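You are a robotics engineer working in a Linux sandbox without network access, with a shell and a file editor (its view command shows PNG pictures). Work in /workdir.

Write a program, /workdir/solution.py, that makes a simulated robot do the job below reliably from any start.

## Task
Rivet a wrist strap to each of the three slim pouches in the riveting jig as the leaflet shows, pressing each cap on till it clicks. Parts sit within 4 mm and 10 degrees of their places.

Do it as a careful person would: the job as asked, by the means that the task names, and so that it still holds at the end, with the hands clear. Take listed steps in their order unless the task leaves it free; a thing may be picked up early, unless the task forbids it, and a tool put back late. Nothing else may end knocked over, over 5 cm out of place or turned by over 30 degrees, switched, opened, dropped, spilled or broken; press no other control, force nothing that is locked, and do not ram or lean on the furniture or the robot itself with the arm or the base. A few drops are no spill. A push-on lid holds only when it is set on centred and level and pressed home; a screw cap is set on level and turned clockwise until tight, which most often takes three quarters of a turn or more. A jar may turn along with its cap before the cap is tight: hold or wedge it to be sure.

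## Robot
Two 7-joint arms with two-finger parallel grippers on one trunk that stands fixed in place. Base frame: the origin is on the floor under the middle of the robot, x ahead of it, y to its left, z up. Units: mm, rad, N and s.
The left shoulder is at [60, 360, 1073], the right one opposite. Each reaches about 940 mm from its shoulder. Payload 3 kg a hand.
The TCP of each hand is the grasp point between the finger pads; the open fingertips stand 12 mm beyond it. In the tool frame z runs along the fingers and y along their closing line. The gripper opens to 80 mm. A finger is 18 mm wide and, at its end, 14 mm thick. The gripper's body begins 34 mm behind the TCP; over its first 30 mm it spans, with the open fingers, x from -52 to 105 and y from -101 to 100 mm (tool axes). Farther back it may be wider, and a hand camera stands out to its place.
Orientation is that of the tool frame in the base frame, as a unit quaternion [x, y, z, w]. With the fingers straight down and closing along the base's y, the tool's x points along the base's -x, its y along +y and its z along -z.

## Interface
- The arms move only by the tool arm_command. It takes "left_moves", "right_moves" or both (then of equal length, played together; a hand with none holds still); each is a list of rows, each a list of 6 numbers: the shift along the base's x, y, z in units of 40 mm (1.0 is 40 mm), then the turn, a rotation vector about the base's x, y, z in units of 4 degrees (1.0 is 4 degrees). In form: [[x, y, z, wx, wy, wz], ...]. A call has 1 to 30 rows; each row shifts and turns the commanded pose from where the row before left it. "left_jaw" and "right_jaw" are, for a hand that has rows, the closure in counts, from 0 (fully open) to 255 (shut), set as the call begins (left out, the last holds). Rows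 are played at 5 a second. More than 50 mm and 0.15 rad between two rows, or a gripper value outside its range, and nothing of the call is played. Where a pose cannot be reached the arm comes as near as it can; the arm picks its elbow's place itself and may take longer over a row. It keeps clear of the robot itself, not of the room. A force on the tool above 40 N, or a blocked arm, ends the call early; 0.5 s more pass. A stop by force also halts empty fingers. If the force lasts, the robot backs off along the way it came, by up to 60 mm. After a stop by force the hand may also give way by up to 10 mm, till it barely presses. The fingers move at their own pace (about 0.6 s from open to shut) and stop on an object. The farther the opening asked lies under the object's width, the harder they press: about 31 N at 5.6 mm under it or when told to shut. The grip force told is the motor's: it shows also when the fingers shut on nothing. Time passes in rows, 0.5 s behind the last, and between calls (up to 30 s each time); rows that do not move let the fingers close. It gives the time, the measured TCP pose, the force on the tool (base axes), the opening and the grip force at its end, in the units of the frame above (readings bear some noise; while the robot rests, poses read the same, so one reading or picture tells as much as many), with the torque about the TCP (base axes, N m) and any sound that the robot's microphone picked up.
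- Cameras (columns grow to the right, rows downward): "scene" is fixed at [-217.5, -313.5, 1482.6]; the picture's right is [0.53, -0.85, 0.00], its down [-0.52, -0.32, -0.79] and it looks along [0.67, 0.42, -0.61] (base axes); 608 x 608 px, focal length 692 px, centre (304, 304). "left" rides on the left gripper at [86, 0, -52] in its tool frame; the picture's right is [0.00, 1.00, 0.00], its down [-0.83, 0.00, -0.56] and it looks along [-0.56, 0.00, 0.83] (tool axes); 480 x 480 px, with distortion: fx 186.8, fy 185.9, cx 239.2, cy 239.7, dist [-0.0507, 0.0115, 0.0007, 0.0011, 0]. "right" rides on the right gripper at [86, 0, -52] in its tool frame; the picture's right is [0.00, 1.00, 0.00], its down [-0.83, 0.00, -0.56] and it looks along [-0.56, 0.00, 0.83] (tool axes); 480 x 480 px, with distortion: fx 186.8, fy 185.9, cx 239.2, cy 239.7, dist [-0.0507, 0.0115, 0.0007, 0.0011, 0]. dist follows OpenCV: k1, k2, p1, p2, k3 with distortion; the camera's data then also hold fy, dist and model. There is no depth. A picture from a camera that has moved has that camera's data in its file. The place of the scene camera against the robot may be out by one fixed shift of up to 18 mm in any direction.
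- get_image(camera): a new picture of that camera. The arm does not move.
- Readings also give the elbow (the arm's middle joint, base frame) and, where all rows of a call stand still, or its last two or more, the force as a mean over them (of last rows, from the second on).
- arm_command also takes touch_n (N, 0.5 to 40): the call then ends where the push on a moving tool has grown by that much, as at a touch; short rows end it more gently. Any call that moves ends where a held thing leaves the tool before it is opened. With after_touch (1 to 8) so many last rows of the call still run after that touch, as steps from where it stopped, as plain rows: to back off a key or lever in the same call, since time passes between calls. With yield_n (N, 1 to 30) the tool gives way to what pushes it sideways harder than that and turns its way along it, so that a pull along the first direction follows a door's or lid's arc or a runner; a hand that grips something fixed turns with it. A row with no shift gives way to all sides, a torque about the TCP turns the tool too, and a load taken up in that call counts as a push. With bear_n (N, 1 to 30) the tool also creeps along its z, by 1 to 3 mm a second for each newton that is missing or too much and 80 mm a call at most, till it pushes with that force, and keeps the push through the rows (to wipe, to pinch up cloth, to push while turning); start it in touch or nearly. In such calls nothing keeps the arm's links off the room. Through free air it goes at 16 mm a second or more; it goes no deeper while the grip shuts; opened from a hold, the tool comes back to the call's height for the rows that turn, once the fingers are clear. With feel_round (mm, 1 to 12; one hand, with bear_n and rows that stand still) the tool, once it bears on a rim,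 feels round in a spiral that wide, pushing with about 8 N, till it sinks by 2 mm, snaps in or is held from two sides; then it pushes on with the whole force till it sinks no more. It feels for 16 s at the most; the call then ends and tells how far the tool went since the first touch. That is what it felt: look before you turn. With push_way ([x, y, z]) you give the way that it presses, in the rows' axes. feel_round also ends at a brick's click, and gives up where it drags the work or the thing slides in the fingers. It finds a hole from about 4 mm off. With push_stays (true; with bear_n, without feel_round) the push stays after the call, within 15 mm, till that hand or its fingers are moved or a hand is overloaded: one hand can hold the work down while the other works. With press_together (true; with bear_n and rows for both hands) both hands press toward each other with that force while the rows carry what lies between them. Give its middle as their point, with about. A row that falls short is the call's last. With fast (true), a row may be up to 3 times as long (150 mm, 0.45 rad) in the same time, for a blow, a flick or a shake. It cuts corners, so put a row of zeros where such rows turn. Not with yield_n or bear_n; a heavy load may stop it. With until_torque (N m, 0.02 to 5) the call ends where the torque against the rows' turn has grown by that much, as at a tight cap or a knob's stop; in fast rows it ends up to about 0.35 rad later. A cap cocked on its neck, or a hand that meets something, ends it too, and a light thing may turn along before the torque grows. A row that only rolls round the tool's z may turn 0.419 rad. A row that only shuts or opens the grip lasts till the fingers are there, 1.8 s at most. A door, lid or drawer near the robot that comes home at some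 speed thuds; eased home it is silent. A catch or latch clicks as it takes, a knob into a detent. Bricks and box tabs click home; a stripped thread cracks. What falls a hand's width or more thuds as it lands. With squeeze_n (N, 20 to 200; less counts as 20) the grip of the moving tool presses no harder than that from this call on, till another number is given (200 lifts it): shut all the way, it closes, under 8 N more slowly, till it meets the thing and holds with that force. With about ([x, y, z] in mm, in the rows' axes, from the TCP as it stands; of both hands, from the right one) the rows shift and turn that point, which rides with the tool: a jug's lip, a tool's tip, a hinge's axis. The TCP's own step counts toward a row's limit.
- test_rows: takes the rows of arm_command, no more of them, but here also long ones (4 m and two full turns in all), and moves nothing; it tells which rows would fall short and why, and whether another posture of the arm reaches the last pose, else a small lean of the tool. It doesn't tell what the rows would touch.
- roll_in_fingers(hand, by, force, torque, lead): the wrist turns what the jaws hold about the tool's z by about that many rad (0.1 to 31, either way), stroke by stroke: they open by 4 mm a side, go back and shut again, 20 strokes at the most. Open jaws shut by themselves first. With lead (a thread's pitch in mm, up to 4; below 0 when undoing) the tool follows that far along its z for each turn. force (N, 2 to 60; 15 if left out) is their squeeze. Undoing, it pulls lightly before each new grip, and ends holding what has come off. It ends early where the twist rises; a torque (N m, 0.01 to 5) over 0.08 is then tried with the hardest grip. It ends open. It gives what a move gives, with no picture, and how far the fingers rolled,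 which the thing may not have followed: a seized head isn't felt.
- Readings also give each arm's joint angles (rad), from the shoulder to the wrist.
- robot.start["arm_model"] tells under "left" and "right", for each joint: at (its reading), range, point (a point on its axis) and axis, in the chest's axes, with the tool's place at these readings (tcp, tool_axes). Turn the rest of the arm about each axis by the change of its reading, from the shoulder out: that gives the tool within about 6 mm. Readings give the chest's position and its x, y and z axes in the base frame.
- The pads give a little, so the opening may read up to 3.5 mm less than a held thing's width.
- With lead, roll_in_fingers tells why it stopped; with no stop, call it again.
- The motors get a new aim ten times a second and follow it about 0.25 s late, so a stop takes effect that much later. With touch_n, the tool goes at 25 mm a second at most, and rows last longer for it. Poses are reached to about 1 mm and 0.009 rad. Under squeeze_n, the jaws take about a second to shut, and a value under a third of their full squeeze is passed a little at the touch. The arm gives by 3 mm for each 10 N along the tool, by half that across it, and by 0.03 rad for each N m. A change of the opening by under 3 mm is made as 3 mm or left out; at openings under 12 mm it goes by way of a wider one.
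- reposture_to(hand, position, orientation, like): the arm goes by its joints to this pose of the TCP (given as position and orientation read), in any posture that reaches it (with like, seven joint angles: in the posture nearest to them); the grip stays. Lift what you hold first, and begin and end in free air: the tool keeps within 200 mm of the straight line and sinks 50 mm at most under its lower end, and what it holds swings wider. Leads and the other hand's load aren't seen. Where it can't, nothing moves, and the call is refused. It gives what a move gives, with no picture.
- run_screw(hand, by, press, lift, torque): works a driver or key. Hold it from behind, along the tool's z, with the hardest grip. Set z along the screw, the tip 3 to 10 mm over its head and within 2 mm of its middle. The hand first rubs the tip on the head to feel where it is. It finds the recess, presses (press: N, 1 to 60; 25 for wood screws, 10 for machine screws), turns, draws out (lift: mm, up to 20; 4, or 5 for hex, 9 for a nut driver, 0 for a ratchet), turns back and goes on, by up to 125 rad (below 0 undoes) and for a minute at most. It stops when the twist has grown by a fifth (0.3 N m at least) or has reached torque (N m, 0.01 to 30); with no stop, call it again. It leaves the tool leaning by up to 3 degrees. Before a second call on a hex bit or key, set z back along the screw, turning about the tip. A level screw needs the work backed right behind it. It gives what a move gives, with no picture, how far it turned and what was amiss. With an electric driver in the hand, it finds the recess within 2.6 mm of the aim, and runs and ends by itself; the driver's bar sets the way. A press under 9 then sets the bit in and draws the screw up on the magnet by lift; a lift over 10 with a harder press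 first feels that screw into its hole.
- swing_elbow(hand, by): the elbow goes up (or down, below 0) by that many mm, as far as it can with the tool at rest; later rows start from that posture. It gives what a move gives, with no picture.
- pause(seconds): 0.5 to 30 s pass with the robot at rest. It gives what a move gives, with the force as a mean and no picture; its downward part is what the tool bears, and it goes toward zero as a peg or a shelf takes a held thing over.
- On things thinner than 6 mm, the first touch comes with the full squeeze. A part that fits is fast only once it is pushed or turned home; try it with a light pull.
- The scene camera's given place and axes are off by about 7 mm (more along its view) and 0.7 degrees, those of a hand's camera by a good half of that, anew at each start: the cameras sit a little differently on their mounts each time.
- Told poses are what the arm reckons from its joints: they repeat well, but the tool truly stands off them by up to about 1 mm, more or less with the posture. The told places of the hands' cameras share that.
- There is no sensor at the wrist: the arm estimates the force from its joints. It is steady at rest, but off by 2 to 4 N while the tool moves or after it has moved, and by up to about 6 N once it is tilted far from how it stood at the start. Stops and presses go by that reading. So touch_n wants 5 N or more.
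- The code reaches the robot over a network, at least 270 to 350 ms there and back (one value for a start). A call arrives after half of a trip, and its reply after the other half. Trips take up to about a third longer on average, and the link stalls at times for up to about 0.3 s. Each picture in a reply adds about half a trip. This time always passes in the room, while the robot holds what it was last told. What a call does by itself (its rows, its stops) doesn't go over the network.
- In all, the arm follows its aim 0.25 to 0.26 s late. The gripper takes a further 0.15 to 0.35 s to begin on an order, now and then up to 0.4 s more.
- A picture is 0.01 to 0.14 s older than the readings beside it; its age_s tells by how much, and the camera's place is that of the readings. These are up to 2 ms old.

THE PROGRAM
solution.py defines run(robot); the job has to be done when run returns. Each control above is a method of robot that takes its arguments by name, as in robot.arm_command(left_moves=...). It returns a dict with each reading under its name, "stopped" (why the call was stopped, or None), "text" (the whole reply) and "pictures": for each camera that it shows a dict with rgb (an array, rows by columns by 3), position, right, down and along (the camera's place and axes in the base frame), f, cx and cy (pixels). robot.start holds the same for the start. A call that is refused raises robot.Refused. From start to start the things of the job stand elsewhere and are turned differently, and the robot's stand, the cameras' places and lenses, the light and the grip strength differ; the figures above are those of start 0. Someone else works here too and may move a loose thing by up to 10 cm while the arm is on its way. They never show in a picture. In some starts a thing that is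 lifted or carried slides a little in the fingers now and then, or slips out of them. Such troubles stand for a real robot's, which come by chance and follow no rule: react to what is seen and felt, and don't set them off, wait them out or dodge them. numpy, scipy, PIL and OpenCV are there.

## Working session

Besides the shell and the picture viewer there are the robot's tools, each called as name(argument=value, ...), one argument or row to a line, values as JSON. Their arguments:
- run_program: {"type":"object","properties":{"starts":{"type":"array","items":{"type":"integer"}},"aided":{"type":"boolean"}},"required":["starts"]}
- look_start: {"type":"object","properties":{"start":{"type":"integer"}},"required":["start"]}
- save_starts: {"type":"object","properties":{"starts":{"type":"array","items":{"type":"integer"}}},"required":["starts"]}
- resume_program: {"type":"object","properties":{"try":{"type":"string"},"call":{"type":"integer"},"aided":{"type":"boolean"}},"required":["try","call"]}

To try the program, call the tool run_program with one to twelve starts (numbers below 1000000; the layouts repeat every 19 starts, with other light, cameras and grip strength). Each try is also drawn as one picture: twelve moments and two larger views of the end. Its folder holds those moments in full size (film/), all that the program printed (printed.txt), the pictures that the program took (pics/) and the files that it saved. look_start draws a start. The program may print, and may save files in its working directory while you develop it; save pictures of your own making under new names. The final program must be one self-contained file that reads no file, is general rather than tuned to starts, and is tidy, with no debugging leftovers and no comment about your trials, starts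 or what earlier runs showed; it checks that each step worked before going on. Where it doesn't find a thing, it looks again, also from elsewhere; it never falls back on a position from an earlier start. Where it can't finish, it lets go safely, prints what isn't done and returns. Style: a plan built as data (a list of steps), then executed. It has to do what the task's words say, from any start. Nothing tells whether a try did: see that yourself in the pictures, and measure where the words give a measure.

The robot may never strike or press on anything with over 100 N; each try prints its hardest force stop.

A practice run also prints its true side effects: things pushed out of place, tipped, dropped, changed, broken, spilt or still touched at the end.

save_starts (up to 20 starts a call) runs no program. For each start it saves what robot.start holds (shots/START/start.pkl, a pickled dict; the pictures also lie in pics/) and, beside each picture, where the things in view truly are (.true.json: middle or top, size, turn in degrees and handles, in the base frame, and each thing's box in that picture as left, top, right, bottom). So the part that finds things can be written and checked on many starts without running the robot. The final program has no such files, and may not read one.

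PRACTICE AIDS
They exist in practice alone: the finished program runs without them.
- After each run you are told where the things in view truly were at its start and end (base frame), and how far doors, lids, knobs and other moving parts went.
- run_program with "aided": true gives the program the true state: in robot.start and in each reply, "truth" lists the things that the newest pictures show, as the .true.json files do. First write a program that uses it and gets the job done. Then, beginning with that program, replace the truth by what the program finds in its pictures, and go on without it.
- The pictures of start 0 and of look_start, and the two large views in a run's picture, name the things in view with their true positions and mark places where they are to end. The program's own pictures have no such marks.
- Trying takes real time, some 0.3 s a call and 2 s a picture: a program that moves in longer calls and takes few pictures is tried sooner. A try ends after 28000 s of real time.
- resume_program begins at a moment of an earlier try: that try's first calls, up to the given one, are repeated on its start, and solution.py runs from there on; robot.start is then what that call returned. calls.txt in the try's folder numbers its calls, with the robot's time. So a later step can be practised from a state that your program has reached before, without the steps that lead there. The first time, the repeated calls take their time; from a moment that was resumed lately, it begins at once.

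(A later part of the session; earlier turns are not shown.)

```bash
cd /workdir && cat src/a_geometry.py src/b_vision.py src/c_shapes.py src/y_plan.py
```

```text
"""Rivet a wrist strap to each of three pouches in the riveting jig.

The leaflet's order is kept: posts into the anvils, pouches over the posts,
strap tabs over the posts, caps pressed on. Every part is found and measured
by fitting its outline to the hand cameras' pictures. Lengths are in mm and
angles in degrees.
"""
import copy
import itertools
import math
import re
from collections import Counter, namedtuple

import cv2
import numpy as np
from scipy.spatial.transform import Rotation


# ---------------------------------------------------------------- geometry

def frame(position=(0, 0, 0), axes=None):
    result = np.eye(4)
    result[:3, 3] = position
    if axes is not None:
        result[:3, :3] = axes
    return result


def turn(*vector):
    """Rotation matrix of a rotation vector."""
    return cv2.Rodrigues(np.radians(np.array(vector, float)))[0]


def level(x, y, z, yaw=0.0):
    return frame((x, y, z), turn(0, 0, yaw))


def nudge(six):
    """Frame of a small shift and rotation vector."""
    return frame(six[:3], turn(*six[3:6]))


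def inverse(f):
    return frame(-f[:3, :3].T @ f[:3, 3], f[:3, :3].T)


def apply(f, points):
    return np.asarray(points, float) @ f[:3, :3].T + f[:3, 3]


def unit(v):
    return v / np.maximum(np.linalg.norm(v, axis=-1, keepdims=True), 1e-9)


def wrap(angle):
    return (angle + 180.0) % 360.0 - 180.0


def heading(v):
    return math.degrees(math.atan2(v[1], v[0]))


def yaw_of(f):
    return heading(f[:3, 0])


def lean_of(f):
    """Angle of the frame's z axis from the vertical."""
    return math.degrees(math.acos(np.clip(f[2, 2], -1, 1)))


def apart(a, b):
    """Horizontal distance."""
    return math.hypot(a[0] - b[0], a[1] - b[1])


def span(low, high, step):
    return np.linspace(low, high, int(round((high - low) / step)) + 1)


def corners(low, high):
    return np.array(list(itertools.product(*zip(low, high))), float)


FINGERS_DOWN = np.diag([-1.0, 1.0, -1.0])


def tool_frame(pose):
    """Frame of a pose (x, y, z, yaw, tilt). At yaw 0 the camera is on the
    robot's side of the hand; a positive tilt raises the camera."""
    return frame(pose[:3], turn(0, 0, pose[3]) @ FINGERS_DOWN @ turn(0, pose[4], 0))


# ---------------------------------------------------------------- pictures

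NOMINAL_MOUNT = frame((86.3, 0, -52.0), turn(0, -34.2, 0) @ turn(0, 0, 90))
FINGERTIP = 12.0
FINGER_HULLS = (
    [(x, y, z) for y in (-0.3, 14.6) for x, z in ((9.3, 9.9), (4, 12.3), (-6, 12.3), (-9.3, 8), (-9.3, -6), (9.3, -6))],
    [(x, y, z) for x in (-10.5, 10.5) for y, z in ((7.5, -5), (17, -5), (14, -40), (34, -28))],
)
HAND_BODY = (11.0, 0.0, -34.0)
BLUR = 1.1


class View:
    """A hand camera's picture. `mount` is the camera's frame in the tool's."""

    def __init__(self, picture, mount, opening):
        u, _, vt = np.linalg.svd(np.stack([picture['right'], picture['down'], picture['along']], 1))
        self.tool = frame(picture['position'], u @ vt) @ inverse(NOMINAL_MOUNT)
        self.mount = mount
        self.opening = opening
        self.focal = np.array([picture['f'], picture.get('fy', picture['f'])], float)
        self.centre = np.array([picture['cx'], picture['cy']], float)
        self.dist = [float(d) for d in picture.get('dist', np.zeros(5))]
        self.rgb = np.asarray(picture['rgb'], np.float32)
        self.smooth, self.blurred = (cv2.GaussianBlur(self.rgb, (0, 0), blur) for blur in (0.7, BLUR))
        self.hidden = self.gripper_mask()

    @property
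    def camera(self):
        return self.tool @ self.mount

    def pixels(self, points):
        """Where points in the camera's frame show."""
        depth = np.maximum(points[..., 2], 1.0)
        x, y = np.clip(points[..., 0] / depth, -3, 3), np.clip(points[..., 1] / depth, -3, 3)
        k1, k2, p1, p2, k3 = self.dist
        r = x * x + y * y
        gain = 1 + r * (k1 + r * (k2 + r * k3))
        bent = np.stack([x * gain + 2 * p1 * x * y + p2 * (r + 2 * x * x),
                         y * gain + 2 * p2 * x * y + p1 * (r + 2 * y * y)], -1)
        return bent * self.focal + self.centre

    def project(self, points):
        return self.pixels(apply(inverse(self.camera), points))

    def cover(self, hulls):
        """Mask of the pixels that these convex things take up."""
        mask = np.zeros(self.rgb.shape[:2], np.uint8)
        for hull in hulls:
            seen = apply(inverse(self.camera), hull)
            if (np.hypot(seen[:, 0], seen[:, 1]) < 2.5 * seen[:, 2]).all():
                cv2.fillConvexPoly(mask, cv2.convexHull(np.round(self.pixels(seen) * 8).astype(np.int32)), 1, shift=3)
        return cv2.dilate(mask, np.ones((3, 3), np.uint8))

    def gripper_mask(self):
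        mask = self.cover(apply(self.tool, (np.array(hull) + (0, self.opening / 2, 0)) * (1, side, 1))
                          for hull in FINGER_HULLS for side in (1, -1))
        mask[int(self.project(apply(self.tool, HAND_BODY))[1]) - 7:] = 1
        return mask

    def without(self, solid):
        """The same view with the boxes of a solid left out of it."""
        view = copy.copy(self)
        view.hidden = self.hidden | self.cover(apply(middle, corners(-half, half)) for middle, half in solid)
        return view

    def shows(self, uv, past_gripper=True):
        rows, columns = self.hidden.shape
        inside = (uv[..., 0] > 3) & (uv[..., 0] < columns - 4) & (uv[..., 1] > 3) & (uv[..., 1] < rows - 4)
        if not past_gripper:
            return inside
        u = np.clip(np.round(uv[..., 0]), 0, columns - 1).astype(int)
        v = np.clip(np.round(uv[..., 1]), 0, rows - 1).astype(int)
        return inside & (self.hidden[v, u] == 0)


def sample(image, uv, method=cv2.INTER_LINEAR):
    uv = uv.astype(np.float32)
    return cv2.remap(image, uv[..., 0], uv[..., 1], method, borderMode=cv2.BORDER_REPLICATE)


# ---------------------------------------------------------------- outlines
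# An outline is an array with a row for each point on a thing's edges: the
# point, the edge's direction and the kind of step in colour. Seen from the
# camera, the thing lies to the left of the direction.

DARKER, ANY, BRIGHTER = -1, 0, 1


def line(a, b, kind, step=1.5):
    a, b = np.array(a, float), np.array(b, float)
    count = max(1, int(round(np.linalg.norm(b - a) / step)))
    points = a + (np.arange(count)[:, None] + 0.5) / count * (b - a)
    return np.c_[points, np.tile(unit(b - a), (count, 1)), np.full(count, kind)]


def polyline(points, z, kind, step=1.5):
    return np.vstack([line((*a, z), (*b, z), kind, step) for a, b in zip(points, points[1:])])


def circle(centre, radius, kind, count=32):
    angle = (np.arange(count) + 0.5) * 2 * np.pi / count
    out = np.c_[np.cos(angle), np.sin(angle), np.zeros(count)]
    return np.c_[np.array(centre) + radius * out, -out[:, 1], out[:, 0], out[:, 2], np.full(count, kind)]


def facing(outline, eye):
    """For level edges: the cosine between the way out of the thing and the way to the eye."""
    out = np.c_[outline[:, 4], -outline[:, 3], np.zeros(len(outline))]
    return (out * unit(eye - outline[:, :3])).sum(1)


def mirrored(outline):
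    return np.vstack([outline, outline * (1, -1, 1, -1, 1, -1, 1)])


def finger_outline(opening):
    one = np.vstack([
        line((9, 9.45, -4.5), (9, 9.45, 7.5), DARKER, 0.8),
        line((9, 14.3, -4.5), (9, 14.3, 7.0), BRIGHTER, 1.2),
        line((9, 8.0, 9.7), (9, 2.0, 9.7), DARKER, 0.6),
        line((-7, 8.0, -6.05), (7, 8.0, -6.05), DARKER, 1.2),
        line((-9, 1.2, -5.5), (-9, 7.0, -5.5), DARKER, 0.6),
    ])
    one[:, 1] += opening / 2
    return mirrored(one)


# ---------------------------------------------------------------- fitting

Sight = namedtuple('Sight', 'view shape place past_gripper', defaults=(True,))
Sight.__doc__ = """One thing in one picture. place(x) gives the thing's frame in the camera's
for the unknowns x; shape(eye) gives its outline as seen from a point in its own frame."""
Fit = namedtuple('Fit', 'x support')


def trace(view, outline, placed):
    """Pixels of the outline and their outward normals, for one frame or a stack of frames."""
    axes = np.swapaxes(placed[..., :3, :3], -1, -2)
    points = outline[:, :3] @ axes + placed[..., None, :3, 3]
    uv = view.pixels(points)
    along = unit(view.pixels(points + 0.2 * outline[:, 3:6] @ axes) - uv)
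    return uv, np.stack([-along[..., 1], along[..., 0]], -1)


def contrast(inside, outside, kind):
    """Strength of the step between two colours, against their brightness."""
    step = inside - outside
    light = step.mean(-1)
    tint = np.linalg.norm(step - light[..., None], axis=-1)
    return np.where(kind == ANY, np.hypot(light, 1.5 * tint), light * kind)


def find_edges(view, uv, normals, kind, reach):
    """For each point the offset along its normal to the best edge, and the edge's strength."""
    offsets = span(-reach - 0.75, reach + 0.75, 0.25)
    profile = sample(view.smooth, uv[:, None] + offsets[:, None] * normals[:, None], cv2.INTER_CUBIC)
    steps = contrast(profile[:, :-4], profile[:, 4:], kind[:, None])
    offsets = offsets[2:-2]
    middle = steps[:, 1:-1]
    peaks = np.where((middle >= steps[:, :-2]) & (middle >= steps[:, 2:]), middle, 0)
    best = (peaks * np.exp(-0.7 * (offsets[1:-1] / reach) ** 2)).argmax(1)
    rows = np.arange(len(uv))
    a, b, c = (steps[rows, best + k] for k in range(3))
    fine = np.clip(0.5 * (a - c) / np.minimum(a - 2 * b + c, -1e-6), -1, 1)
    strength = np.maximum(peaks[rows, best], 0) / (profile.mean((1, 2)) + 20)
    return offsets[best + 1] + 0.25 * fine, strength


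def fit(sights, start, spread, reaches=(4, 3, 2, 1.5, 1.5)):
    """Move the unknowns till the outlines lie on the pictures' edges. `spread` is how far each
    may be off its start. Also gives for each sight the share of its outline that met an edge."""
    start, spread = np.array(start, float), np.array(spread, float)
    x = start.copy()
    support = []
    for reach in reaches:
        found = []
        for sight in sights:
            placed = sight.place(x)
            outline = sight.shape(inverse(placed)[:3, 3])
            uv, normals = trace(sight.view, outline, placed)
            keep = sight.view.shows(uv, sight.past_gripper)
            if keep.sum() < 6:
                found.append(None)
                continue
            outline, uv, normals = outline[keep], uv[keep], normals[keep]
            offset, strength = find_edges(sight.view, uv, normals, outline[:, 6], reach)
            found.append((outline[:, :3], uv + offset[:, None] * normals, normals, np.clip(strength / 0.05, 0, 1) ** 2))
        live = [(sight, f) for sight, f in zip(sights, found) if f]
        if not live:
            return Fit(x, [0.0] * len(sights))

        def misses(values):
            return [((s.view.pixels(apply(s.place(values), f[0])) - f[1]) * f[2]).sum(1) for s, f in live]

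        miss = np.concatenate(misses(x))
        slope = np.stack([np.concatenate(misses(x + 0.02 * e)) - miss for e in np.eye(len(x))], 1) / 0.02
        trust = np.concatenate([f[3] for _, f in live])
        change = np.zeros(len(x))
        for scale in (reach / 2, reach / 3, reach / 4, reach / 4):
            weight = trust / (1 + ((miss + slope @ change) / scale) ** 2) / 0.5 ** 2
            change = -np.linalg.solve(slope.T @ (weight[:, None] * slope) + np.diag(spread ** -2),
                                      slope.T @ (weight * miss) + (x - start) / spread ** 2)
        x = x + change
        shares = iter(float(np.mean(f[3] * (np.abs(m) < 0.7))) for m, (_, f) in zip(misses(x), live))
        support = [next(shares) if f else 0.0 for f in found]
    return Fit(x, support)


def scores(view, outline, placed, past_gripper=True):
    """How well the outline lies on edges, from 0 to 1, for each of a stack of frames."""
    result = []
    for first in range(0, len(placed), 2000):
        uv, normals = trace(view, outline, placed[first:first + 2000])
        inside, outside = sample(view.blurred, uv - BLUR * normals), sample(view.blurred, uv + BLUR * normals)
        step = contrast(inside, outside, outline[:, 6]) / ((inside + outside).mean(-1) / 2 + 20)
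        seen = view.shows(uv, past_gripper)
        result.append((np.tanh(step / 0.12) * seen).sum(1) / np.maximum(seen.sum(1), 0.5 * len(outline)))
    return np.concatenate(result)


def shifted(base, shifts):
    """A stack of frames: `base` moved by each shift along the outer axes."""
    stack = np.tile(base, (len(shifts), 1, 1))
    stack[:, :3, 3] += shifts
    return stack


def grid(*ranges):
    return np.array(list(itertools.product(*ranges)), float)


def locate_fingers(view):
    """The camera's frame in the tool's, from the fingers in one picture."""
    outline = finger_outline(view.opening)
    shifts = grid(span(-9.1, 9.1, 0.7), span(-9.1, 9.1, 0.7), span(-13, 19, 1.0))
    placed = shifted(inverse(NOMINAL_MOUNT), -shifts)
    shift = shifts[scores(view, outline, placed, past_gripper=False).argmax()]
    sight = Sight(view, lambda eye: outline, lambda x: inverse(NOMINAL_MOUNT @ nudge(x)), False)
    return fit([sight], (*shift, 0, 0, 0), (3, 3, 3, 0.3, 0.3, 0.3), (2.5, 2, 1.5, 1.5))


Found = namedtuple('Found', 'frame support')
FIXED = 1e-3
FLAT = (1.5, 1.5, FIXED, FIXED, FIXED, FIXED)
FLAT_TURNING = (1.5, 1.5, FIXED, FIXED, FIXED, 3)


def locate(views, shape, guess, spread, search=0.0, reaches=(3, 2, 1.5, 1.5)):
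    """A thing's frame from its outline, starting at a guess that may be `search` off sideways.
    `spread` says how freely it shifts along and turns about its own axes."""
    if search:
        steps = span(-search, search, max(0.75, search / 10))
        stack = shifted(guess, grid(steps, steps, [0]))
        total = sum(scores(view, shape(apply(inverse(guess), view.camera[:3, 3])), inverse(view.camera) @ stack)
                    for view in views)
        guess = stack[total.argmax()]
    sights = [Sight(view, shape, lambda x, seen=inverse(view.camera) @ guess: seen @ nudge(x)) for view in views]
    result = fit(sights, np.zeros(6), spread, reaches)
    return Found(guess @ nudge(result.x), float(np.mean(result.support)))


# ---------------------------------------------------------------- the things
# Each has its own frame, with z up from its underside. The pouch and the tab
# have their origin at the hole; x points away from the robot when they lie in
# the jig.

TABLE_ABOUT = 740.0
LOW_THINGS_TOP = 34.0
TABLE_TOP = ((-230.0, 235.0), (-490.0, 680.0))
BOARD = (95.0, 85.0, 9.0)
BOARD_ROWS, TAB_X, TAB_Z, CAP_X, CAP_Z = (50.0, 0.0, -50.0), -33.5, 21.0, 62.3, 19.0
PLATE = (105.0, 150.0, 10.0)
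ANVIL_X, ANVIL_YS, ANVIL_TOP, CUP_FLOOR = -45.8, (-95.0, 0.0, 95.0), 19.6, 16.8
POST_HEAD, POST_LENGTH = 3.0, 15.0
FLAP_LOW, FLAP_TOP = 9.5, 12.5
POUCH_LOW, POUCH_HIGH = (-12.6, -16.8, 0.0), (138.2, 38.7, 22.0)
POUCH_MIDDLE = (62.8, 10.95)
TAB_THICK, TAB_STUD = 3.5, -44.2
CAP_RESTING = 28.0
CAP_PROFILE = ((6.3, 0.0), (6.3, 4.2), (5.6, 5.3), (4.2, 6.2), (2.2, 6.8), (0.5, 7.0))
HEAD_PROFILE = ((4.8, 0.0), (5.6, 0.8), (6.0, 1.8), (6.0, POST_HEAD))


def skirted(outline, eye, drop):
    """The outline of a slab: where a side faces the eye, its lower edge bounds the slab."""
    outline = outline.copy()
    outline[facing(outline, eye) > 0, 2] -= drop
    return outline


def jig_shape(eye):
    x, y, z = PLATE
    edges = polyline([(x, y), (-x, y), (-x, -y), (x, -y)], z, ANY, 6)
    parts = [edges[facing(edges, eye) < 0.3]]
    for y in ANVIL_YS:
        parts += [circle((ANVIL_X, y, ANVIL_TOP - 0.5), 10.1, BRIGHTER, 16),
                  circle((ANVIL_X, y, ANVIL_TOP), 6.35, DARKER, 24),
                  line((-82.85, y - 10, 23.3), (-82.85, y + 10, 23.3), ANY, 2.5)]
    return np.vstack(parts)


def anvil_shape(eye):
    return np.vstack([circle((0, 0, -0.5), 10.1, BRIGHTER, 16), circle((0, 0, 0), 6.35, DARKER, 32)])


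def stem_shape(eye, low=POST_HEAD + 1):
    toward = unit(np.array([eye[0], eye[1], 0.0]))
    side = 2.0 * np.array([-toward[1], toward[0], 0.0])
    top, bottom = np.array([0, 0, POST_LENGTH - 1.0]), np.array([0, 0, low])
    tip = circle((0, 0, POST_LENGTH - 0.5), 1.75, ANY, 16)
    if math.hypot(eye[0], eye[1]) < 0.3 * abs(eye[2]):
        return tip
    tip = tip[tip[:, :3] @ toward * eye[2] < 0]
    return np.vstack([line(side + bottom, side + top, ANY, 1.0), line(top - side, bottom - side, ANY, 1.0), tip])


def crosses(points, eye, radius, low, high):
    """Whether the lines from points to the eye pass through a cylinder about the z axis."""
    path = points[:, None] + span(0.5, 20, 0.5)[:, None] * unit(eye - points)[:, None]
    return ((np.hypot(path[..., 0], path[..., 1]) < radius) & (path[..., 2] > low) & (path[..., 2] < high)).any(1)


def silhouette(profile, eye):
    """The outline of a convex turned part with this profile of radii and heights."""
    angle = np.radians(span(0, 352.5, 7.5))
    body = np.vstack([np.c_[radius * np.cos(angle), radius * np.sin(angle), np.full(len(angle), z)] for radius, z in profile])
    ahead = unit(-eye)
    right = unit(np.cross(ahead, (0.001, 0.002, 1)))
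    rays = body - eye
    flat = np.c_[rays @ right, rays @ np.cross(right, ahead)] / (rays @ ahead)[:, None]
    rim = body[cv2.convexHull(flat.astype(np.float32), returnPoints=False).ravel()]
    steps = np.roll(rim, -1, 0) - rim
    return np.c_[rim + steps / 2, unit(steps), np.full(len(rim), ANY)]


def head_shape(eye):
    """A post's head: its upper edge from above, else its silhouette and the flat under it."""
    rise = unit(eye)[2]
    head = circle((0, 0, POST_HEAD), 6.0, ANY, 36) if rise > 0.45 else silhouette(HEAD_PROFILE, eye)
    if rise < -0.3:
        head = np.vstack([head, circle((0, 0, 0), HEAD_PROFILE[0][0], ANY, 24)])
    return head[~crosses(head[:, :3], eye, 2.7, POST_HEAD, POST_LENGTH + 0.5)]


def post_shape(eye):
    stem = stem_shape(eye)
    return np.vstack([head_shape(eye), stem[~crosses(stem[:, :3], eye, 6.3, 0, POST_HEAD)]])


def board_shape(eye):
    x, y, z = BOARD
    edges = polyline([(-x, -y), (x, -y), (x, y), (-x, y), (-x, -y)], z, ANY, 5)
    return skirted(edges, eye, z)


def cap_shape(eye):
    """The dome against what lies behind it."""
    outline = silhouette(CAP_PROFILE, eye)
    return outline[outline[:, 2] > 3.0]


def flap_shape(eye):
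    (x, right, _), (_, left, _) = POUCH_LOW, POUCH_HIGH
    edges = polyline([(11, left), (x, left), (x, right), (11, right)], FLAP_TOP, DARKER, 2.5)
    stitches = [polyline([(-10.5, y + 1), (-10.5, y - 1)], FLAP_TOP, BRIGHTER, 2) for y in span(-10.6, 34.4, 5)]
    stitches += [polyline([(-9.4, y - 1), (-9.4, y + 1)], FLAP_TOP, BRIGHTER, 2) for y in span(-10.6, 34.4, 5)]
    edges = skirted(edges, eye, FLAP_TOP - FLAP_LOW)
    edges[:, 6] = ANY
    return np.vstack([edges, circle((0, 0, FLAP_TOP), 2.9, ANY, 28), *stitches])


def gripped_flap_shape(eye, opening):
    """Between the fingers the pouch is squashed to their opening."""
    outline = flap_shape(eye)
    outline[:, 1] *= min(1.0, (opening + 1.2) / (POUCH_HIGH[1] - POUCH_LOW[1]))
    return outline


def pouch_shape(eye):
    (_, right, _), (end, left, _) = POUCH_LOW, POUCH_HIGH
    sides = np.vstack([polyline([(15, right), (end - 3, right)], 11.0, DARKER, 4),
                       polyline([(end - 3, left), (15, left)], 11.0, DARKER, 4)])
    return np.vstack([flap_shape(eye), sides[np.abs(facing(sides, eye)) < 0.45]])


def tab_shape(eye):
    half = [(10.9, 0), (10.9, 5.8), (4.2, 11.2), (0, 11.5), (-5.8, 11.4), (-14.5, 5.5), (-17.5, 5.5)]
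    edges = np.vstack([polyline(half, TAB_THICK, DARKER, 1.2), polyline([(-21.05, 5), (-21.05, 0)], TAB_THICK, DARKER, 1.2),
                       polyline([(-29.2, 0), (-29.2, 3.8)], 4.7, DARKER, 1.2),
                       polyline([(-33, 4), (-39, 4)], 4.7, DARKER, 1.5),
                       polyline([(-49, 4), (-56, 4)], 4.7, DARKER, 1.5)])
    outline = [skirted(mirrored(edges), eye, TAB_THICK), circle((TAB_STUD, 0, 5.3), 3.7, BRIGHTER, 16)]
    if unit(eye)[2] > 0.9:
        outline.append(circle((0, 0, TAB_THICK), 2.45, DARKER, 20))
    return np.vstack(outline)


# ---------------------------------------------------------------- the plan

Step = namedtuple('Step', 'key title action needs')
Step.__doc__ = """`key` names the step's result and holds the action's arguments; `needs` is the key of an earlier step."""
STATIONS = {2: 'left', 1: 'middle', 0: 'right'}
TRIES = 6

PLAN = [
    Step(('jig',), 'find the jig', Job.find_jig, None),
    Step(('camera', 'left'), 'calibrate the left camera', Job.calibrate_camera, ('jig',)),
    Step(('pouches',), 'find the pouches', Job.find_pouches, ('camera', 'left')),
    Step(('camera', 'right'), 'calibrate the right camera', Job.calibrate_camera, ('pouches',)),
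    Step(('small parts',), 'find the posts, tabs and caps', Job.find_small_parts, ('camera', 'right')),
    *[Step(('post', n), f'set a post into the {name} anvil', Job.set_post, ('small parts',)) for n, name in STATIONS.items()],
    *[Step(('pouch', n), f'lay a pouch over the {name} post', Job.lay_pouch, ('post', n)) for n, name in STATIONS.items()],
    *[Step(('tab', n), f'lay a strap tab over the {name} post', Job.lay_tab, ('pouch', n)) for n, name in STATIONS.items()],
    *[step for n, name in STATIONS.items() for step in (
        Step(('cap', n), f'set a cap on the {name} post', Job.set_cap, ('tab', n)),
        Step(('rivet', n), f'press the {name} cap till it clicks', Job.press_cap, ('cap', n)))],
    Step(('clear',), 'clear the hands', Job.clear_hands, None),
]


def next_step(job, tries):
    for step in PLAN:
        if step.key not in job.done and tries[step.key] < TRIES and (step.needs is None or step.needs in job.done):
            return step
    return None


def attempt(job, robot, step):
    try:
        job.recover()
        job.done[step.key] = step.action(job, *step.key[1:])
    except (Trouble, robot.Refused) as trouble:
        print(f'{step.title}: {trouble}')


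def run(robot):
    job, tries = Job(robot), Counter()
    while step := next_step(job, tries):
        tries[step.key] += 1
        attempt(job, robot, step)
    undone = [step.title for step in PLAN if step.key not in job.done]
    print('Not done: ' + '; '.join(undone) if undone else 'All three straps are riveted.')
```

```bash
cd /workdir && cat src/d_hand.py src/e_room.py
```

```text
# ---------------------------------------------------------------- the hands

class Trouble(Exception):
    """A step did not go as planned and has to be tried anew."""


OPEN = 80.0
STILL = np.zeros(6)
EASY_POSTURE = [-0.64, -0.6, 0.0, 2.8, 0.0, 0.9, -0.64]


class Hand:
    """One arm with its gripper and camera. Poses are (x, y, z, yaw, tilt). `offset` makes the two
    arms agree on places; `held` is the frame, in the tool's, of the `part` in the fingers."""

    def __init__(self, robot, name):
        self.robot, self.name = robot, name
        self.side = 1 if name == 'left' else -1
        self.shoulder = np.array([60.0, 360.0 * self.side, 1073.0])
        self.mount = NOMINAL_MOUNT
        self.offset, self.bias = np.zeros(3), np.zeros(3)
        self.part, self.grip, self.held = None, None, None
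        self.reply = robot.start
        self.angles = np.zeros(2)
        self.adopt_orientation()
        self.setback = self.told_setback(robot.start['pictures'][name])

    def told_setback(self, picture):
        """By how much the told camera is off its drawn place along its view, beyond the arm's own error."""
        along = apply(inverse(self.tool @ NOMINAL_MOUNT), picture['position'])[2]
        return along if abs(along) > 1.5 else 0.0

    def reading(self, what):
        return np.array(self.reply[f'{self.name}_{what}'], float)

    @property
    def tool(self):
        return frame(self.reading('position') + self.bias, Rotation.from_quat(self.reading('orientation')).as_matrix())

    @property
    def pose(self):
        return np.r_[self.tool[:3, 3], self.angles]

    @property
    def opening(self):
        return float(self.reading('gripper_width'))

    @property
    def load(self):
        return placed(self.held, SOLIDS[self.part.kind]) if self.part else []

    @property
    def dropped(self):
        return self.part is not None and self.opening < self.grip.width / 2

    @property
    def twisted(self):
        """Whether the upper arm has rolled so far that its joints may run into their ends."""
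        return abs(self.reading('joint angles')[2]) > 1.3

    def untwist(self):
        here = {what: self.reading(what).tolist() for what in ('position', 'orientation')}
        self.reply = self.robot.reposture_to(hand=self.name, like=EASY_POSTURE, **here)
        self.adopt_orientation()

    def adopt_orientation(self):
        """Take the measured orientation for the commanded one, as the robot does after a stop."""
        self.aim = self.tool[:3, :3]
        yaw = heading(self.aim[:, 1]) - 90
        upright = turn(0, 0, -yaw) @ self.aim
        self.angles = np.array([self.angles[0] + wrap(yaw - self.angles[0]), -math.degrees(math.asin(upright[0, 2]))])

    def send(self, rows, opening=None, **options):
        options[f'{self.name}_moves'] = [[float(v) for v in row] for row in rows]
        if opening is not None:
            options[f'{self.name}_jaw'] = int(round(np.clip(255 * (1 - opening / OPEN), 0, 255)))
        self.reply = self.robot.arm_command(**options)
        return self.reply['stopped']

    def move(self, *poses, step=45.0, opening=None, **options):
        """Go through the poses in straight lines. Gives the reason if the robot stopped early."""
        here, axes, plan = self.pose, self.aim, []
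        for pose in poses:
            change = np.array(pose, float) - here
            count = max(1, math.ceil(np.linalg.norm(change[:3]) / step), math.ceil(np.linalg.norm(change[3:]) / 7.5))
            for k in range(1, count + 1):
                between = here + change * k / count
                turned = tool_frame(between)[:3, :3]
                spin = Rotation.from_matrix(turned @ axes.T).as_rotvec(degrees=True)
                plan.append((np.r_[change[:3] / count / 40, spin / 4], between[3:], turned))
                axes = turned
            here = here + change
        for first in range(0, len(plan), 30):
            chunk = plan[first:first + 30]
            stopped = self.send([row for row, _, _ in chunk], opening, **options)
            self.angles, self.aim = chunk[-1][1:]
            if Rotation.from_matrix(self.aim.T @ self.tool[:3, :3]).magnitude() > 0.03:
                self.adopt_orientation()
            if self.part and stopped and 'left the tool' in stopped:
                self.set_jaws(0)
            if self.dropped:
                raise Trouble(f'the {self.part.kind} slipped out of the fingers')
            if stopped:
                return stopped
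        return None

    def go(self, *poses, **options):
        """A move through free air."""
        stopped = self.move(*poses, **options)
        if not stopped and np.linalg.norm(self.pose[:3] - poses[-1][:3]) > 3:
            stopped = self.send([STILL] * 3)
        if stopped or np.linalg.norm(self.pose[:3] - poses[-1][:3]) > 4:
            raise Trouble(f'the {self.name} arm did not arrive ({stopped or "out of reach"})')

    def set_jaws(self, opening, rows=3):
        self.send([STILL] * rows, opening)

    def take(self, part, grip, centre):
        """Note that the fingers hold a part; in shutting they have drawn its centre between them."""
        self.part, self.grip, self.held, part.state = part, grip, inverse(self.tool) @ part.frame, 'held'
        self.held[1, 3] -= apply(self.held, centre)[1]

    def give_up(self):
        """Note that the part is no longer held, and give it."""
        part, self.part = self.part, None
        part.frame, part.state = self.tool @ self.held, 'loose'
        return part

    def look(self):
        picture = self.robot.get_image(camera=self.name)['pictures'][self.name]
        view = View(picture, self.mount, self.opening)
        view.tool[:3, 3] += self.offset - self.setback * np.array(picture['along'])
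        self.bias = view.tool[:3, 3] - self.reading('position')
        return view


def raised(pose, by):
    return np.array(pose, float) + (0, 0, by, 0, 0)


def pose_at(place, point, yaw, tilt=0.0):
    """The pose that brings a point of the tool's frame to a place."""
    return np.r_[place - apply(tool_frame((0, 0, 0, yaw, tilt)), point), yaw, tilt]


def camera_pose(place, yaw, tilt=0.0):
    return pose_at(place, NOMINAL_MOUNT[:3, 3], yaw, tilt)


def calibrate(hand, fingers, views, jig):
    """Fit the camera's mount and the jig's place together. The fingers tie the camera to the
    tool; the jig, seen from several sides, gives the camera's true direction."""
    first = locate_fingers(fingers[0]).x
    sights = [Sight(view, jig_shape, lambda x, view=view: inverse(view.tool @ NOMINAL_MOUNT @ nudge(x)) @ jig @ level(*x[6:]))
              for view in views]
    sights += [Sight(view, lambda eye, view=view: finger_outline(view.opening),
                     lambda x: inverse(NOMINAL_MOUNT @ nudge(x)), False) for view in fingers]
    result = fit(sights, (*first, 0, 0, 0, 0), (3, 3, 3, 1, 1, 1, 8, 8, 4, 3), (6, 4, 3, 2, 1.5, 1.5))
    hand.mount = NOMINAL_MOUNT @ nudge(result.x)
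    return Found(jig @ level(*result.x[6:]), min(result.support))


# ---------------------------------------------------------------- keeping clear
# A solid is a list of boxes; a box is the frame at its middle and its half sizes.

def box(low, high, base=np.eye(4)):
    low, high = np.array(low, float), np.array(high, float)
    return base @ frame((low + high) / 2), np.abs(high - low) / 2


def placed(base, solid):
    return [(base @ middle, half) for middle, half in solid]


def bottom(solid):
    return min(middle[2, 3] - np.abs(middle[2, :3]) @ half for middle, half in solid)


def round_box(radius, low, high):
    """An upright cylinder, as the four boxes that make up an octagon."""
    return [box((-radius, -0.415 * radius, low), (radius, 0.415 * radius, high), level(0, 0, 0, yaw)) for yaw in (0, 45, 90, 135)]


LEAFLET = frame((112, 0, 0), turn(0, 21.3, 0))
LEAFLET_HALF = 210.0
TALL_THINGS = [
    box((-1, -LEAFLET_HALF, 0), (4, LEAFLET_HALF, 320), LEAFLET),
    box((0, -120, 0), (130, 120, 320), LEAFLET),
    box((233, -2000, -500), (900, 2000, 2000)),
    box((187, -2000, -500), (900, -485, 2000)),
]
TABLE = [box((TABLE_TOP[0][0], TABLE_TOP[1][0], -50), (TABLE_TOP[0][1], TABLE_TOP[1][1], 0))]
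JIG_SOLID = [box((-PLATE[0], -PLATE[1], 0), PLATE), box((112, -LEAFLET_HALF, 0), (233, LEAFLET_HALF, 4))] + [
    part for y in ANVIL_YS for part in (
        box((ANVIL_X - 10, y - 10, 0), (ANVIL_X + 10, y + 10, ANVIL_TOP)), box((-101, y - 12, 0), (-82, y + 12, 28)),
        box((75, y - 25, 0), (81, y - 19, 28)), box((75, y + 42, 0), (81, y + 48, 28)))]
BOARD_SOLID = [box((-BOARD[0], -BOARD[1], 0), BOARD)] + [
    part for y in BOARD_ROWS for part in (
        box((CAP_X - 4, y - 4, 0), (CAP_X + 4, y + 4, CAP_Z + 3)), box((-96, y - 8, 0), (TAB_X - 3, y + 8, TAB_Z)),
        box((-6, y - 9, 0), (12, y + 9, BOARD[2] + 2)))]
SOLIDS = {
    'post': [box((-6, -6, 0), (6, 6, POST_HEAD)), box((-2, -2, 0), (2, 2, POST_LENGTH))],
    'pouch': [box((11, *POUCH_LOW[1:]), POUCH_HIGH), box((*POUCH_LOW[:2], FLAP_LOW), (11, POUCH_HIGH[1], FLAP_TOP))],
    'tab': [box((-14, -11, 0), (11, 11, TAB_THICK)), box((-55, -9, 0), (-14, 9, 5)), box((-100, -10, -14), (-55, 10, 5)),
            box((-125, -18, -21), (-100, 18, -10)), box((-164, -18, -21), (-125, 18, -20))],
    'cap': [box((-6.6, -6.6, 0), (6.6, 6.6, 7))],
}
FLAT_BOXES = {'post': 0, 'pouch': 2, 'tab': 1, 'cap': 0}
HAND_SOLID = [
    box((-20, -103, -107), (20, 103, -34)), box((-32, -32, -112), (32, 32, -88)),
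    box((-52, -17, -81), (-20, 17, -44)),
    box((77, -13, -83), (112, 13, -48)), box((20, -6, -101), (80, 6, -70)),
    box((-31, -93, -153), (31, -30, -110)), box((-7, 30, -128), (7, 104, -106)),
] + round_box(45, -300, -110)
SIDESTEPS = ((0, 0), (15, 0), (35, 0), (0, 25), (0, 50), (5, 75), (0, 100))
FINGER_STEPS = ((9, 0, 14.3, -6, FINGERTIP), (10.5, 7, 21, -18, -6), (10.5, 10, 30, -36, -18))
WRIST_BACK, WRIST_OFFSET, WRIST_HALF = 207.0, 88.0, (58.0, 135.0, 58.0)


def hand_solid(opening):
    return HAND_SOLID + [box((-x, side * (opening / 2 + inner), top), (x, side * (opening / 2 + outer), tip))
                         for x, inner, outer, top, tip in FINGER_STEPS for side in (1, -1)]


def wrist_frame(hand, tool):
    """Where the forearm ends; y runs along the axis of the joint there."""
    flange = apply(tool, (0, 0, -WRIST_BACK))
    axis = unit(np.cross(tool[:3, 2], (hand.shoulder - flange) * (1, 1, 0)))
    inward = np.cross(axis, tool[:3, 2])
    return frame(flange + WRIST_OFFSET * inward, np.c_[inward, axis, tool[:3, 2]])


def reach_margin(hand, pose):
    """How much the elbow and the wrist have to spare in this pose; below zero it is out of reach."""
    arm = wrist_frame(hand, tool_frame(pose))[:3, 3] - hand.shoulder
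    length, twist = np.linalg.norm(arm), (pose[3] - heading(arm)) * hand.side
    return min(length - 215, 695 - length, 3 * (twist + 200), 3 * (110 - twist))


def separation(frames, halves, solid):
    """For each of a stack of solids a lower bound on its distance from another solid."""
    others, sizes = np.array([middle for middle, _ in solid]), np.array([half for _, half in solid])
    axes = frames[:, :, None, :3, :3].swapaxes(-1, -2)
    cosines = axes @ others[:, :3, :3]
    offset = (axes @ (others[:, :3, 3] - frames[:, :, None, :3, 3])[..., None])[..., 0]
    a, b, spread = halves[:, None, :, None], sizes[:, None, :], np.abs(cosines)
    faces = np.maximum(np.abs(offset) - a[..., 0] - (spread * b).sum(-1),
                       np.abs((offset[..., None] * cosines).sum(-2)) - sizes - (spread * a).sum(-2))
    one, two = [1, 2, 0], [2, 0, 1]
    edges = (np.abs(offset[..., two, None] * cosines[..., one, :] - offset[..., one, None] * cosines[..., two, :])
             - a[..., one, :] * spread[..., two, :] - a[..., two, :] * spread[..., one, :]
             - b[..., one] * spread[..., two] - b[..., two] * spread[..., one]) / np.sqrt(np.maximum(1 - spread ** 2, 1e-4))
    return np.maximum(faces.max(-1), np.where(spread < 0.999, edges, -np.inf).max((-1, -2))).min((1, 2))


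def near(solid, point, distance):
    """The boxes of a solid that come within a horizontal distance of a point."""
    return [(middle, half) for middle, half in solid if apart(middle[:3, 3], point) - np.linalg.norm(half) < distance]


def distinct(way):
    return way[:1] + [b for a, b in zip(way, way[1:]) if np.linalg.norm(b - a) > 0.01]


class Part:
    """A loose thing as last seen. `state` is 'loose', 'held' or 'fitted'; `spent` lists the grips that failed."""

    def __init__(self, kind, place):
        self.kind, self.frame, self.state = kind, place, 'loose'
        self.spent = []

    @property
    def position(self):
        return self.frame[:3, 3]

    @property
    def solid(self):
        return placed(self.frame, SOLIDS[self.kind])


class Room:
    """What stands in the hands' way."""

    def __init__(self, jig):
        self.jig, self.board, self.parts = jig, None, []

    @property
    def table(self):
        return self.jig[2, 3]

    def solids(self, but=None):
        """What lies on the table, each with the number of its first boxes that a part can rest on."""
        solids = [(placed(self.jig, JIG_SOLID), 1)] + ([(placed(self.board, BOARD_SOLID), 1)] if self.board is not None else [])
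        return solids + [(part.solid, FLAT_BOXES[part.kind]) for part in self.parts if part is not but and part.state != 'held']

    def things(self, but=None):
        return [piece for solid, _ in self.solids(but) for piece in solid]

    def fixtures(self):
        """The small things that rise from the floor."""
        return [piece for solid, flat in self.solids() for piece in solid[flat:]]

    def floor(self, points, but=None):
        """Height of the table or of the flat thing on it under each point."""
        height = np.full(np.shape(points)[:-1], self.table)
        for middle, half in (piece for solid, flat in self.solids(but) for piece in solid[:flat]):
            over = (np.abs(apply(inverse(middle), points)[..., :2]) < half[:2]).all(-1)
            height = np.where(over, np.maximum(height, middle[2, 3] + half[2]), height)
        return height

    def gaps(self, hand, poses, opening, load=(), but=None, only_tall=False):
        """For each pose the distance from the tall things, and from the table and what lies on it."""
        solid = hand_solid(opening) + list(load)
        tools = np.array([tool_frame(pose) for pose in poses])
        frames = tools[:, None] @ np.array([middle for middle, _ in solid])
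        frames = np.concatenate([frames, [[wrist_frame(hand, tool)] for tool in tools]], 1)
        halves = np.array([half for _, half in solid] + [WRIST_HALF])
        tall = separation(frames, halves, placed(self.jig, TALL_THINGS))
        if only_tall:
            return tall
        bottoms = frames[..., 2, 3] - (np.abs(frames[..., 2, :3]) * halves).sum(-1) - self.table
        low = bottoms.min(1) - LOW_THINGS_TOP
        close = low < 10
        if close.any():
            deep = bottoms.min(0) < LOW_THINGS_TOP + 10
            places = frames[close][:, deep, :3, 3].reshape(-1, 3)
            centre = places.mean(0)
            radius = max(apart(centre, place) for place in places) + np.linalg.norm(halves[deep], axis=1).max() + 10
            low[close] = separation(frames[close][:, deep], halves[deep], placed(self.jig, TABLE) + near(self.things(but), centre, radius))
        return tall, np.minimum(low, 10)

    def passes(self, hand, way, opening, load, but, needs):
        """Whether the hand keeps the needed gaps all along a way."""
        for a, b in zip(way, way[1:]):
            count = 2 + int(max(np.linalg.norm((b - a)[:3]) / 10, np.abs(b - a)[3:].max() / 4))
            poses = np.linspace(a, b, count)
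            tall, low = self.gaps(hand, poses, opening, load, but)
            if tall.min() < needs[0] or low.min() < needs[1] or min(reach_margin(hand, pose) for pose in poses) < needs[2]:
                return False
        return True

    def needs(self, hand, poses, opening, load, but):
        """The gaps to keep near these poses: the usual ones, or less where they leave no more."""
        tall, low = self.gaps(hand, poses, opening, load, but)
        return min(20, tall.min() - 1.5), min(3.5, low.min() - 0.5), min(-10, *(reach_margin(hand, pose) - 5 for pose in poses))

    def way_out(self, hand, pose, opening, load=(), but=None):
        """Poses that lead from a pose up to the height for crossing, from where the hand can draw back."""
        tall, low, reach = self.needs(hand, [pose], opening, load, but)
        outward = math.copysign(1, pose[1] - self.jig[1, 3])
        rise = self.table + LOW_THINGS_TOP + 6 - bottom(placed(tool_frame(pose), hand_solid(opening) + list(load)))
        rise = rise if rise > 2 else 0.0
        for squeeze, (back, aside), first in itertools.product((0, 3.5), SIDESTEPS, (rise, min(rise, 13))):
            beside = pose + (-back, aside * outward, 0, 0, 0)
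            way = [pose, raised(pose, first), raised(beside, first), raised(beside, rise)]
            drawn = np.r_[min(beside[0], self.jig[0, 3] + 20), way[-1][1:]]
            if self.passes(hand, [way[-1], drawn], opening, load, but, (tall - squeeze, low, -math.inf)) \
                    and self.passes(hand, way, opening, load, but, (tall - squeeze, low, reach)):
                return distinct(way)
        return None

    def allows(self, hand, pose, opening, load=(), but=None, tall=20, low=2.5):
        """Whether the hand can get to a pose with these gaps; the one below it may be 3 mm less."""
        if reach_margin(hand, pose) < 15:
            return False
        gaps = self.gaps(hand, [pose, raised(pose, 3)], opening, load, but)
        return gaps[0].min() >= tall and gaps[1][1] >= low and self.way_out(hand, pose, opening, load, but) is not None

    def route(self, hand, goal, opening, load=(), but=None):
        """Poses that lead from where the hand is to the goal, over the things and round the leaflet."""
        out, back = self.way_out(hand, hand.pose, opening, load, but), self.way_out(hand, goal, opening, load, but)
        if out and back:
            needs = self.needs(hand, [out[0], out[-1], back[0], back[-1]], opening, load, but)
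            if apart(out[0], goal) < 40 and self.passes(hand, [out[0], goal], opening, load, but, needs):
                return [goal]
            for lift, limit in itertools.product((0, 20), (math.inf, 60, 20, -20, -60, -110)):
                ends = [np.r_[min(pose[0], self.jig[0, 3] + limit), raised(pose, lift)[1:]] for pose in (out[-1], back[-1])]
                for bend in ([], [np.r_[self.jig[0, 3] - 20, np.mean(ends, 0)[1:]]]):
                    way = [out[-1], ends[0], *bend, ends[1], back[-1]]
                    if self.passes(hand, way, opening, load, but, needs):
                        return distinct(out + way[1:-1] + back[::-1])[1:] or [goal]
        raise Trouble(f'no clear way for the {hand.name} arm')
```

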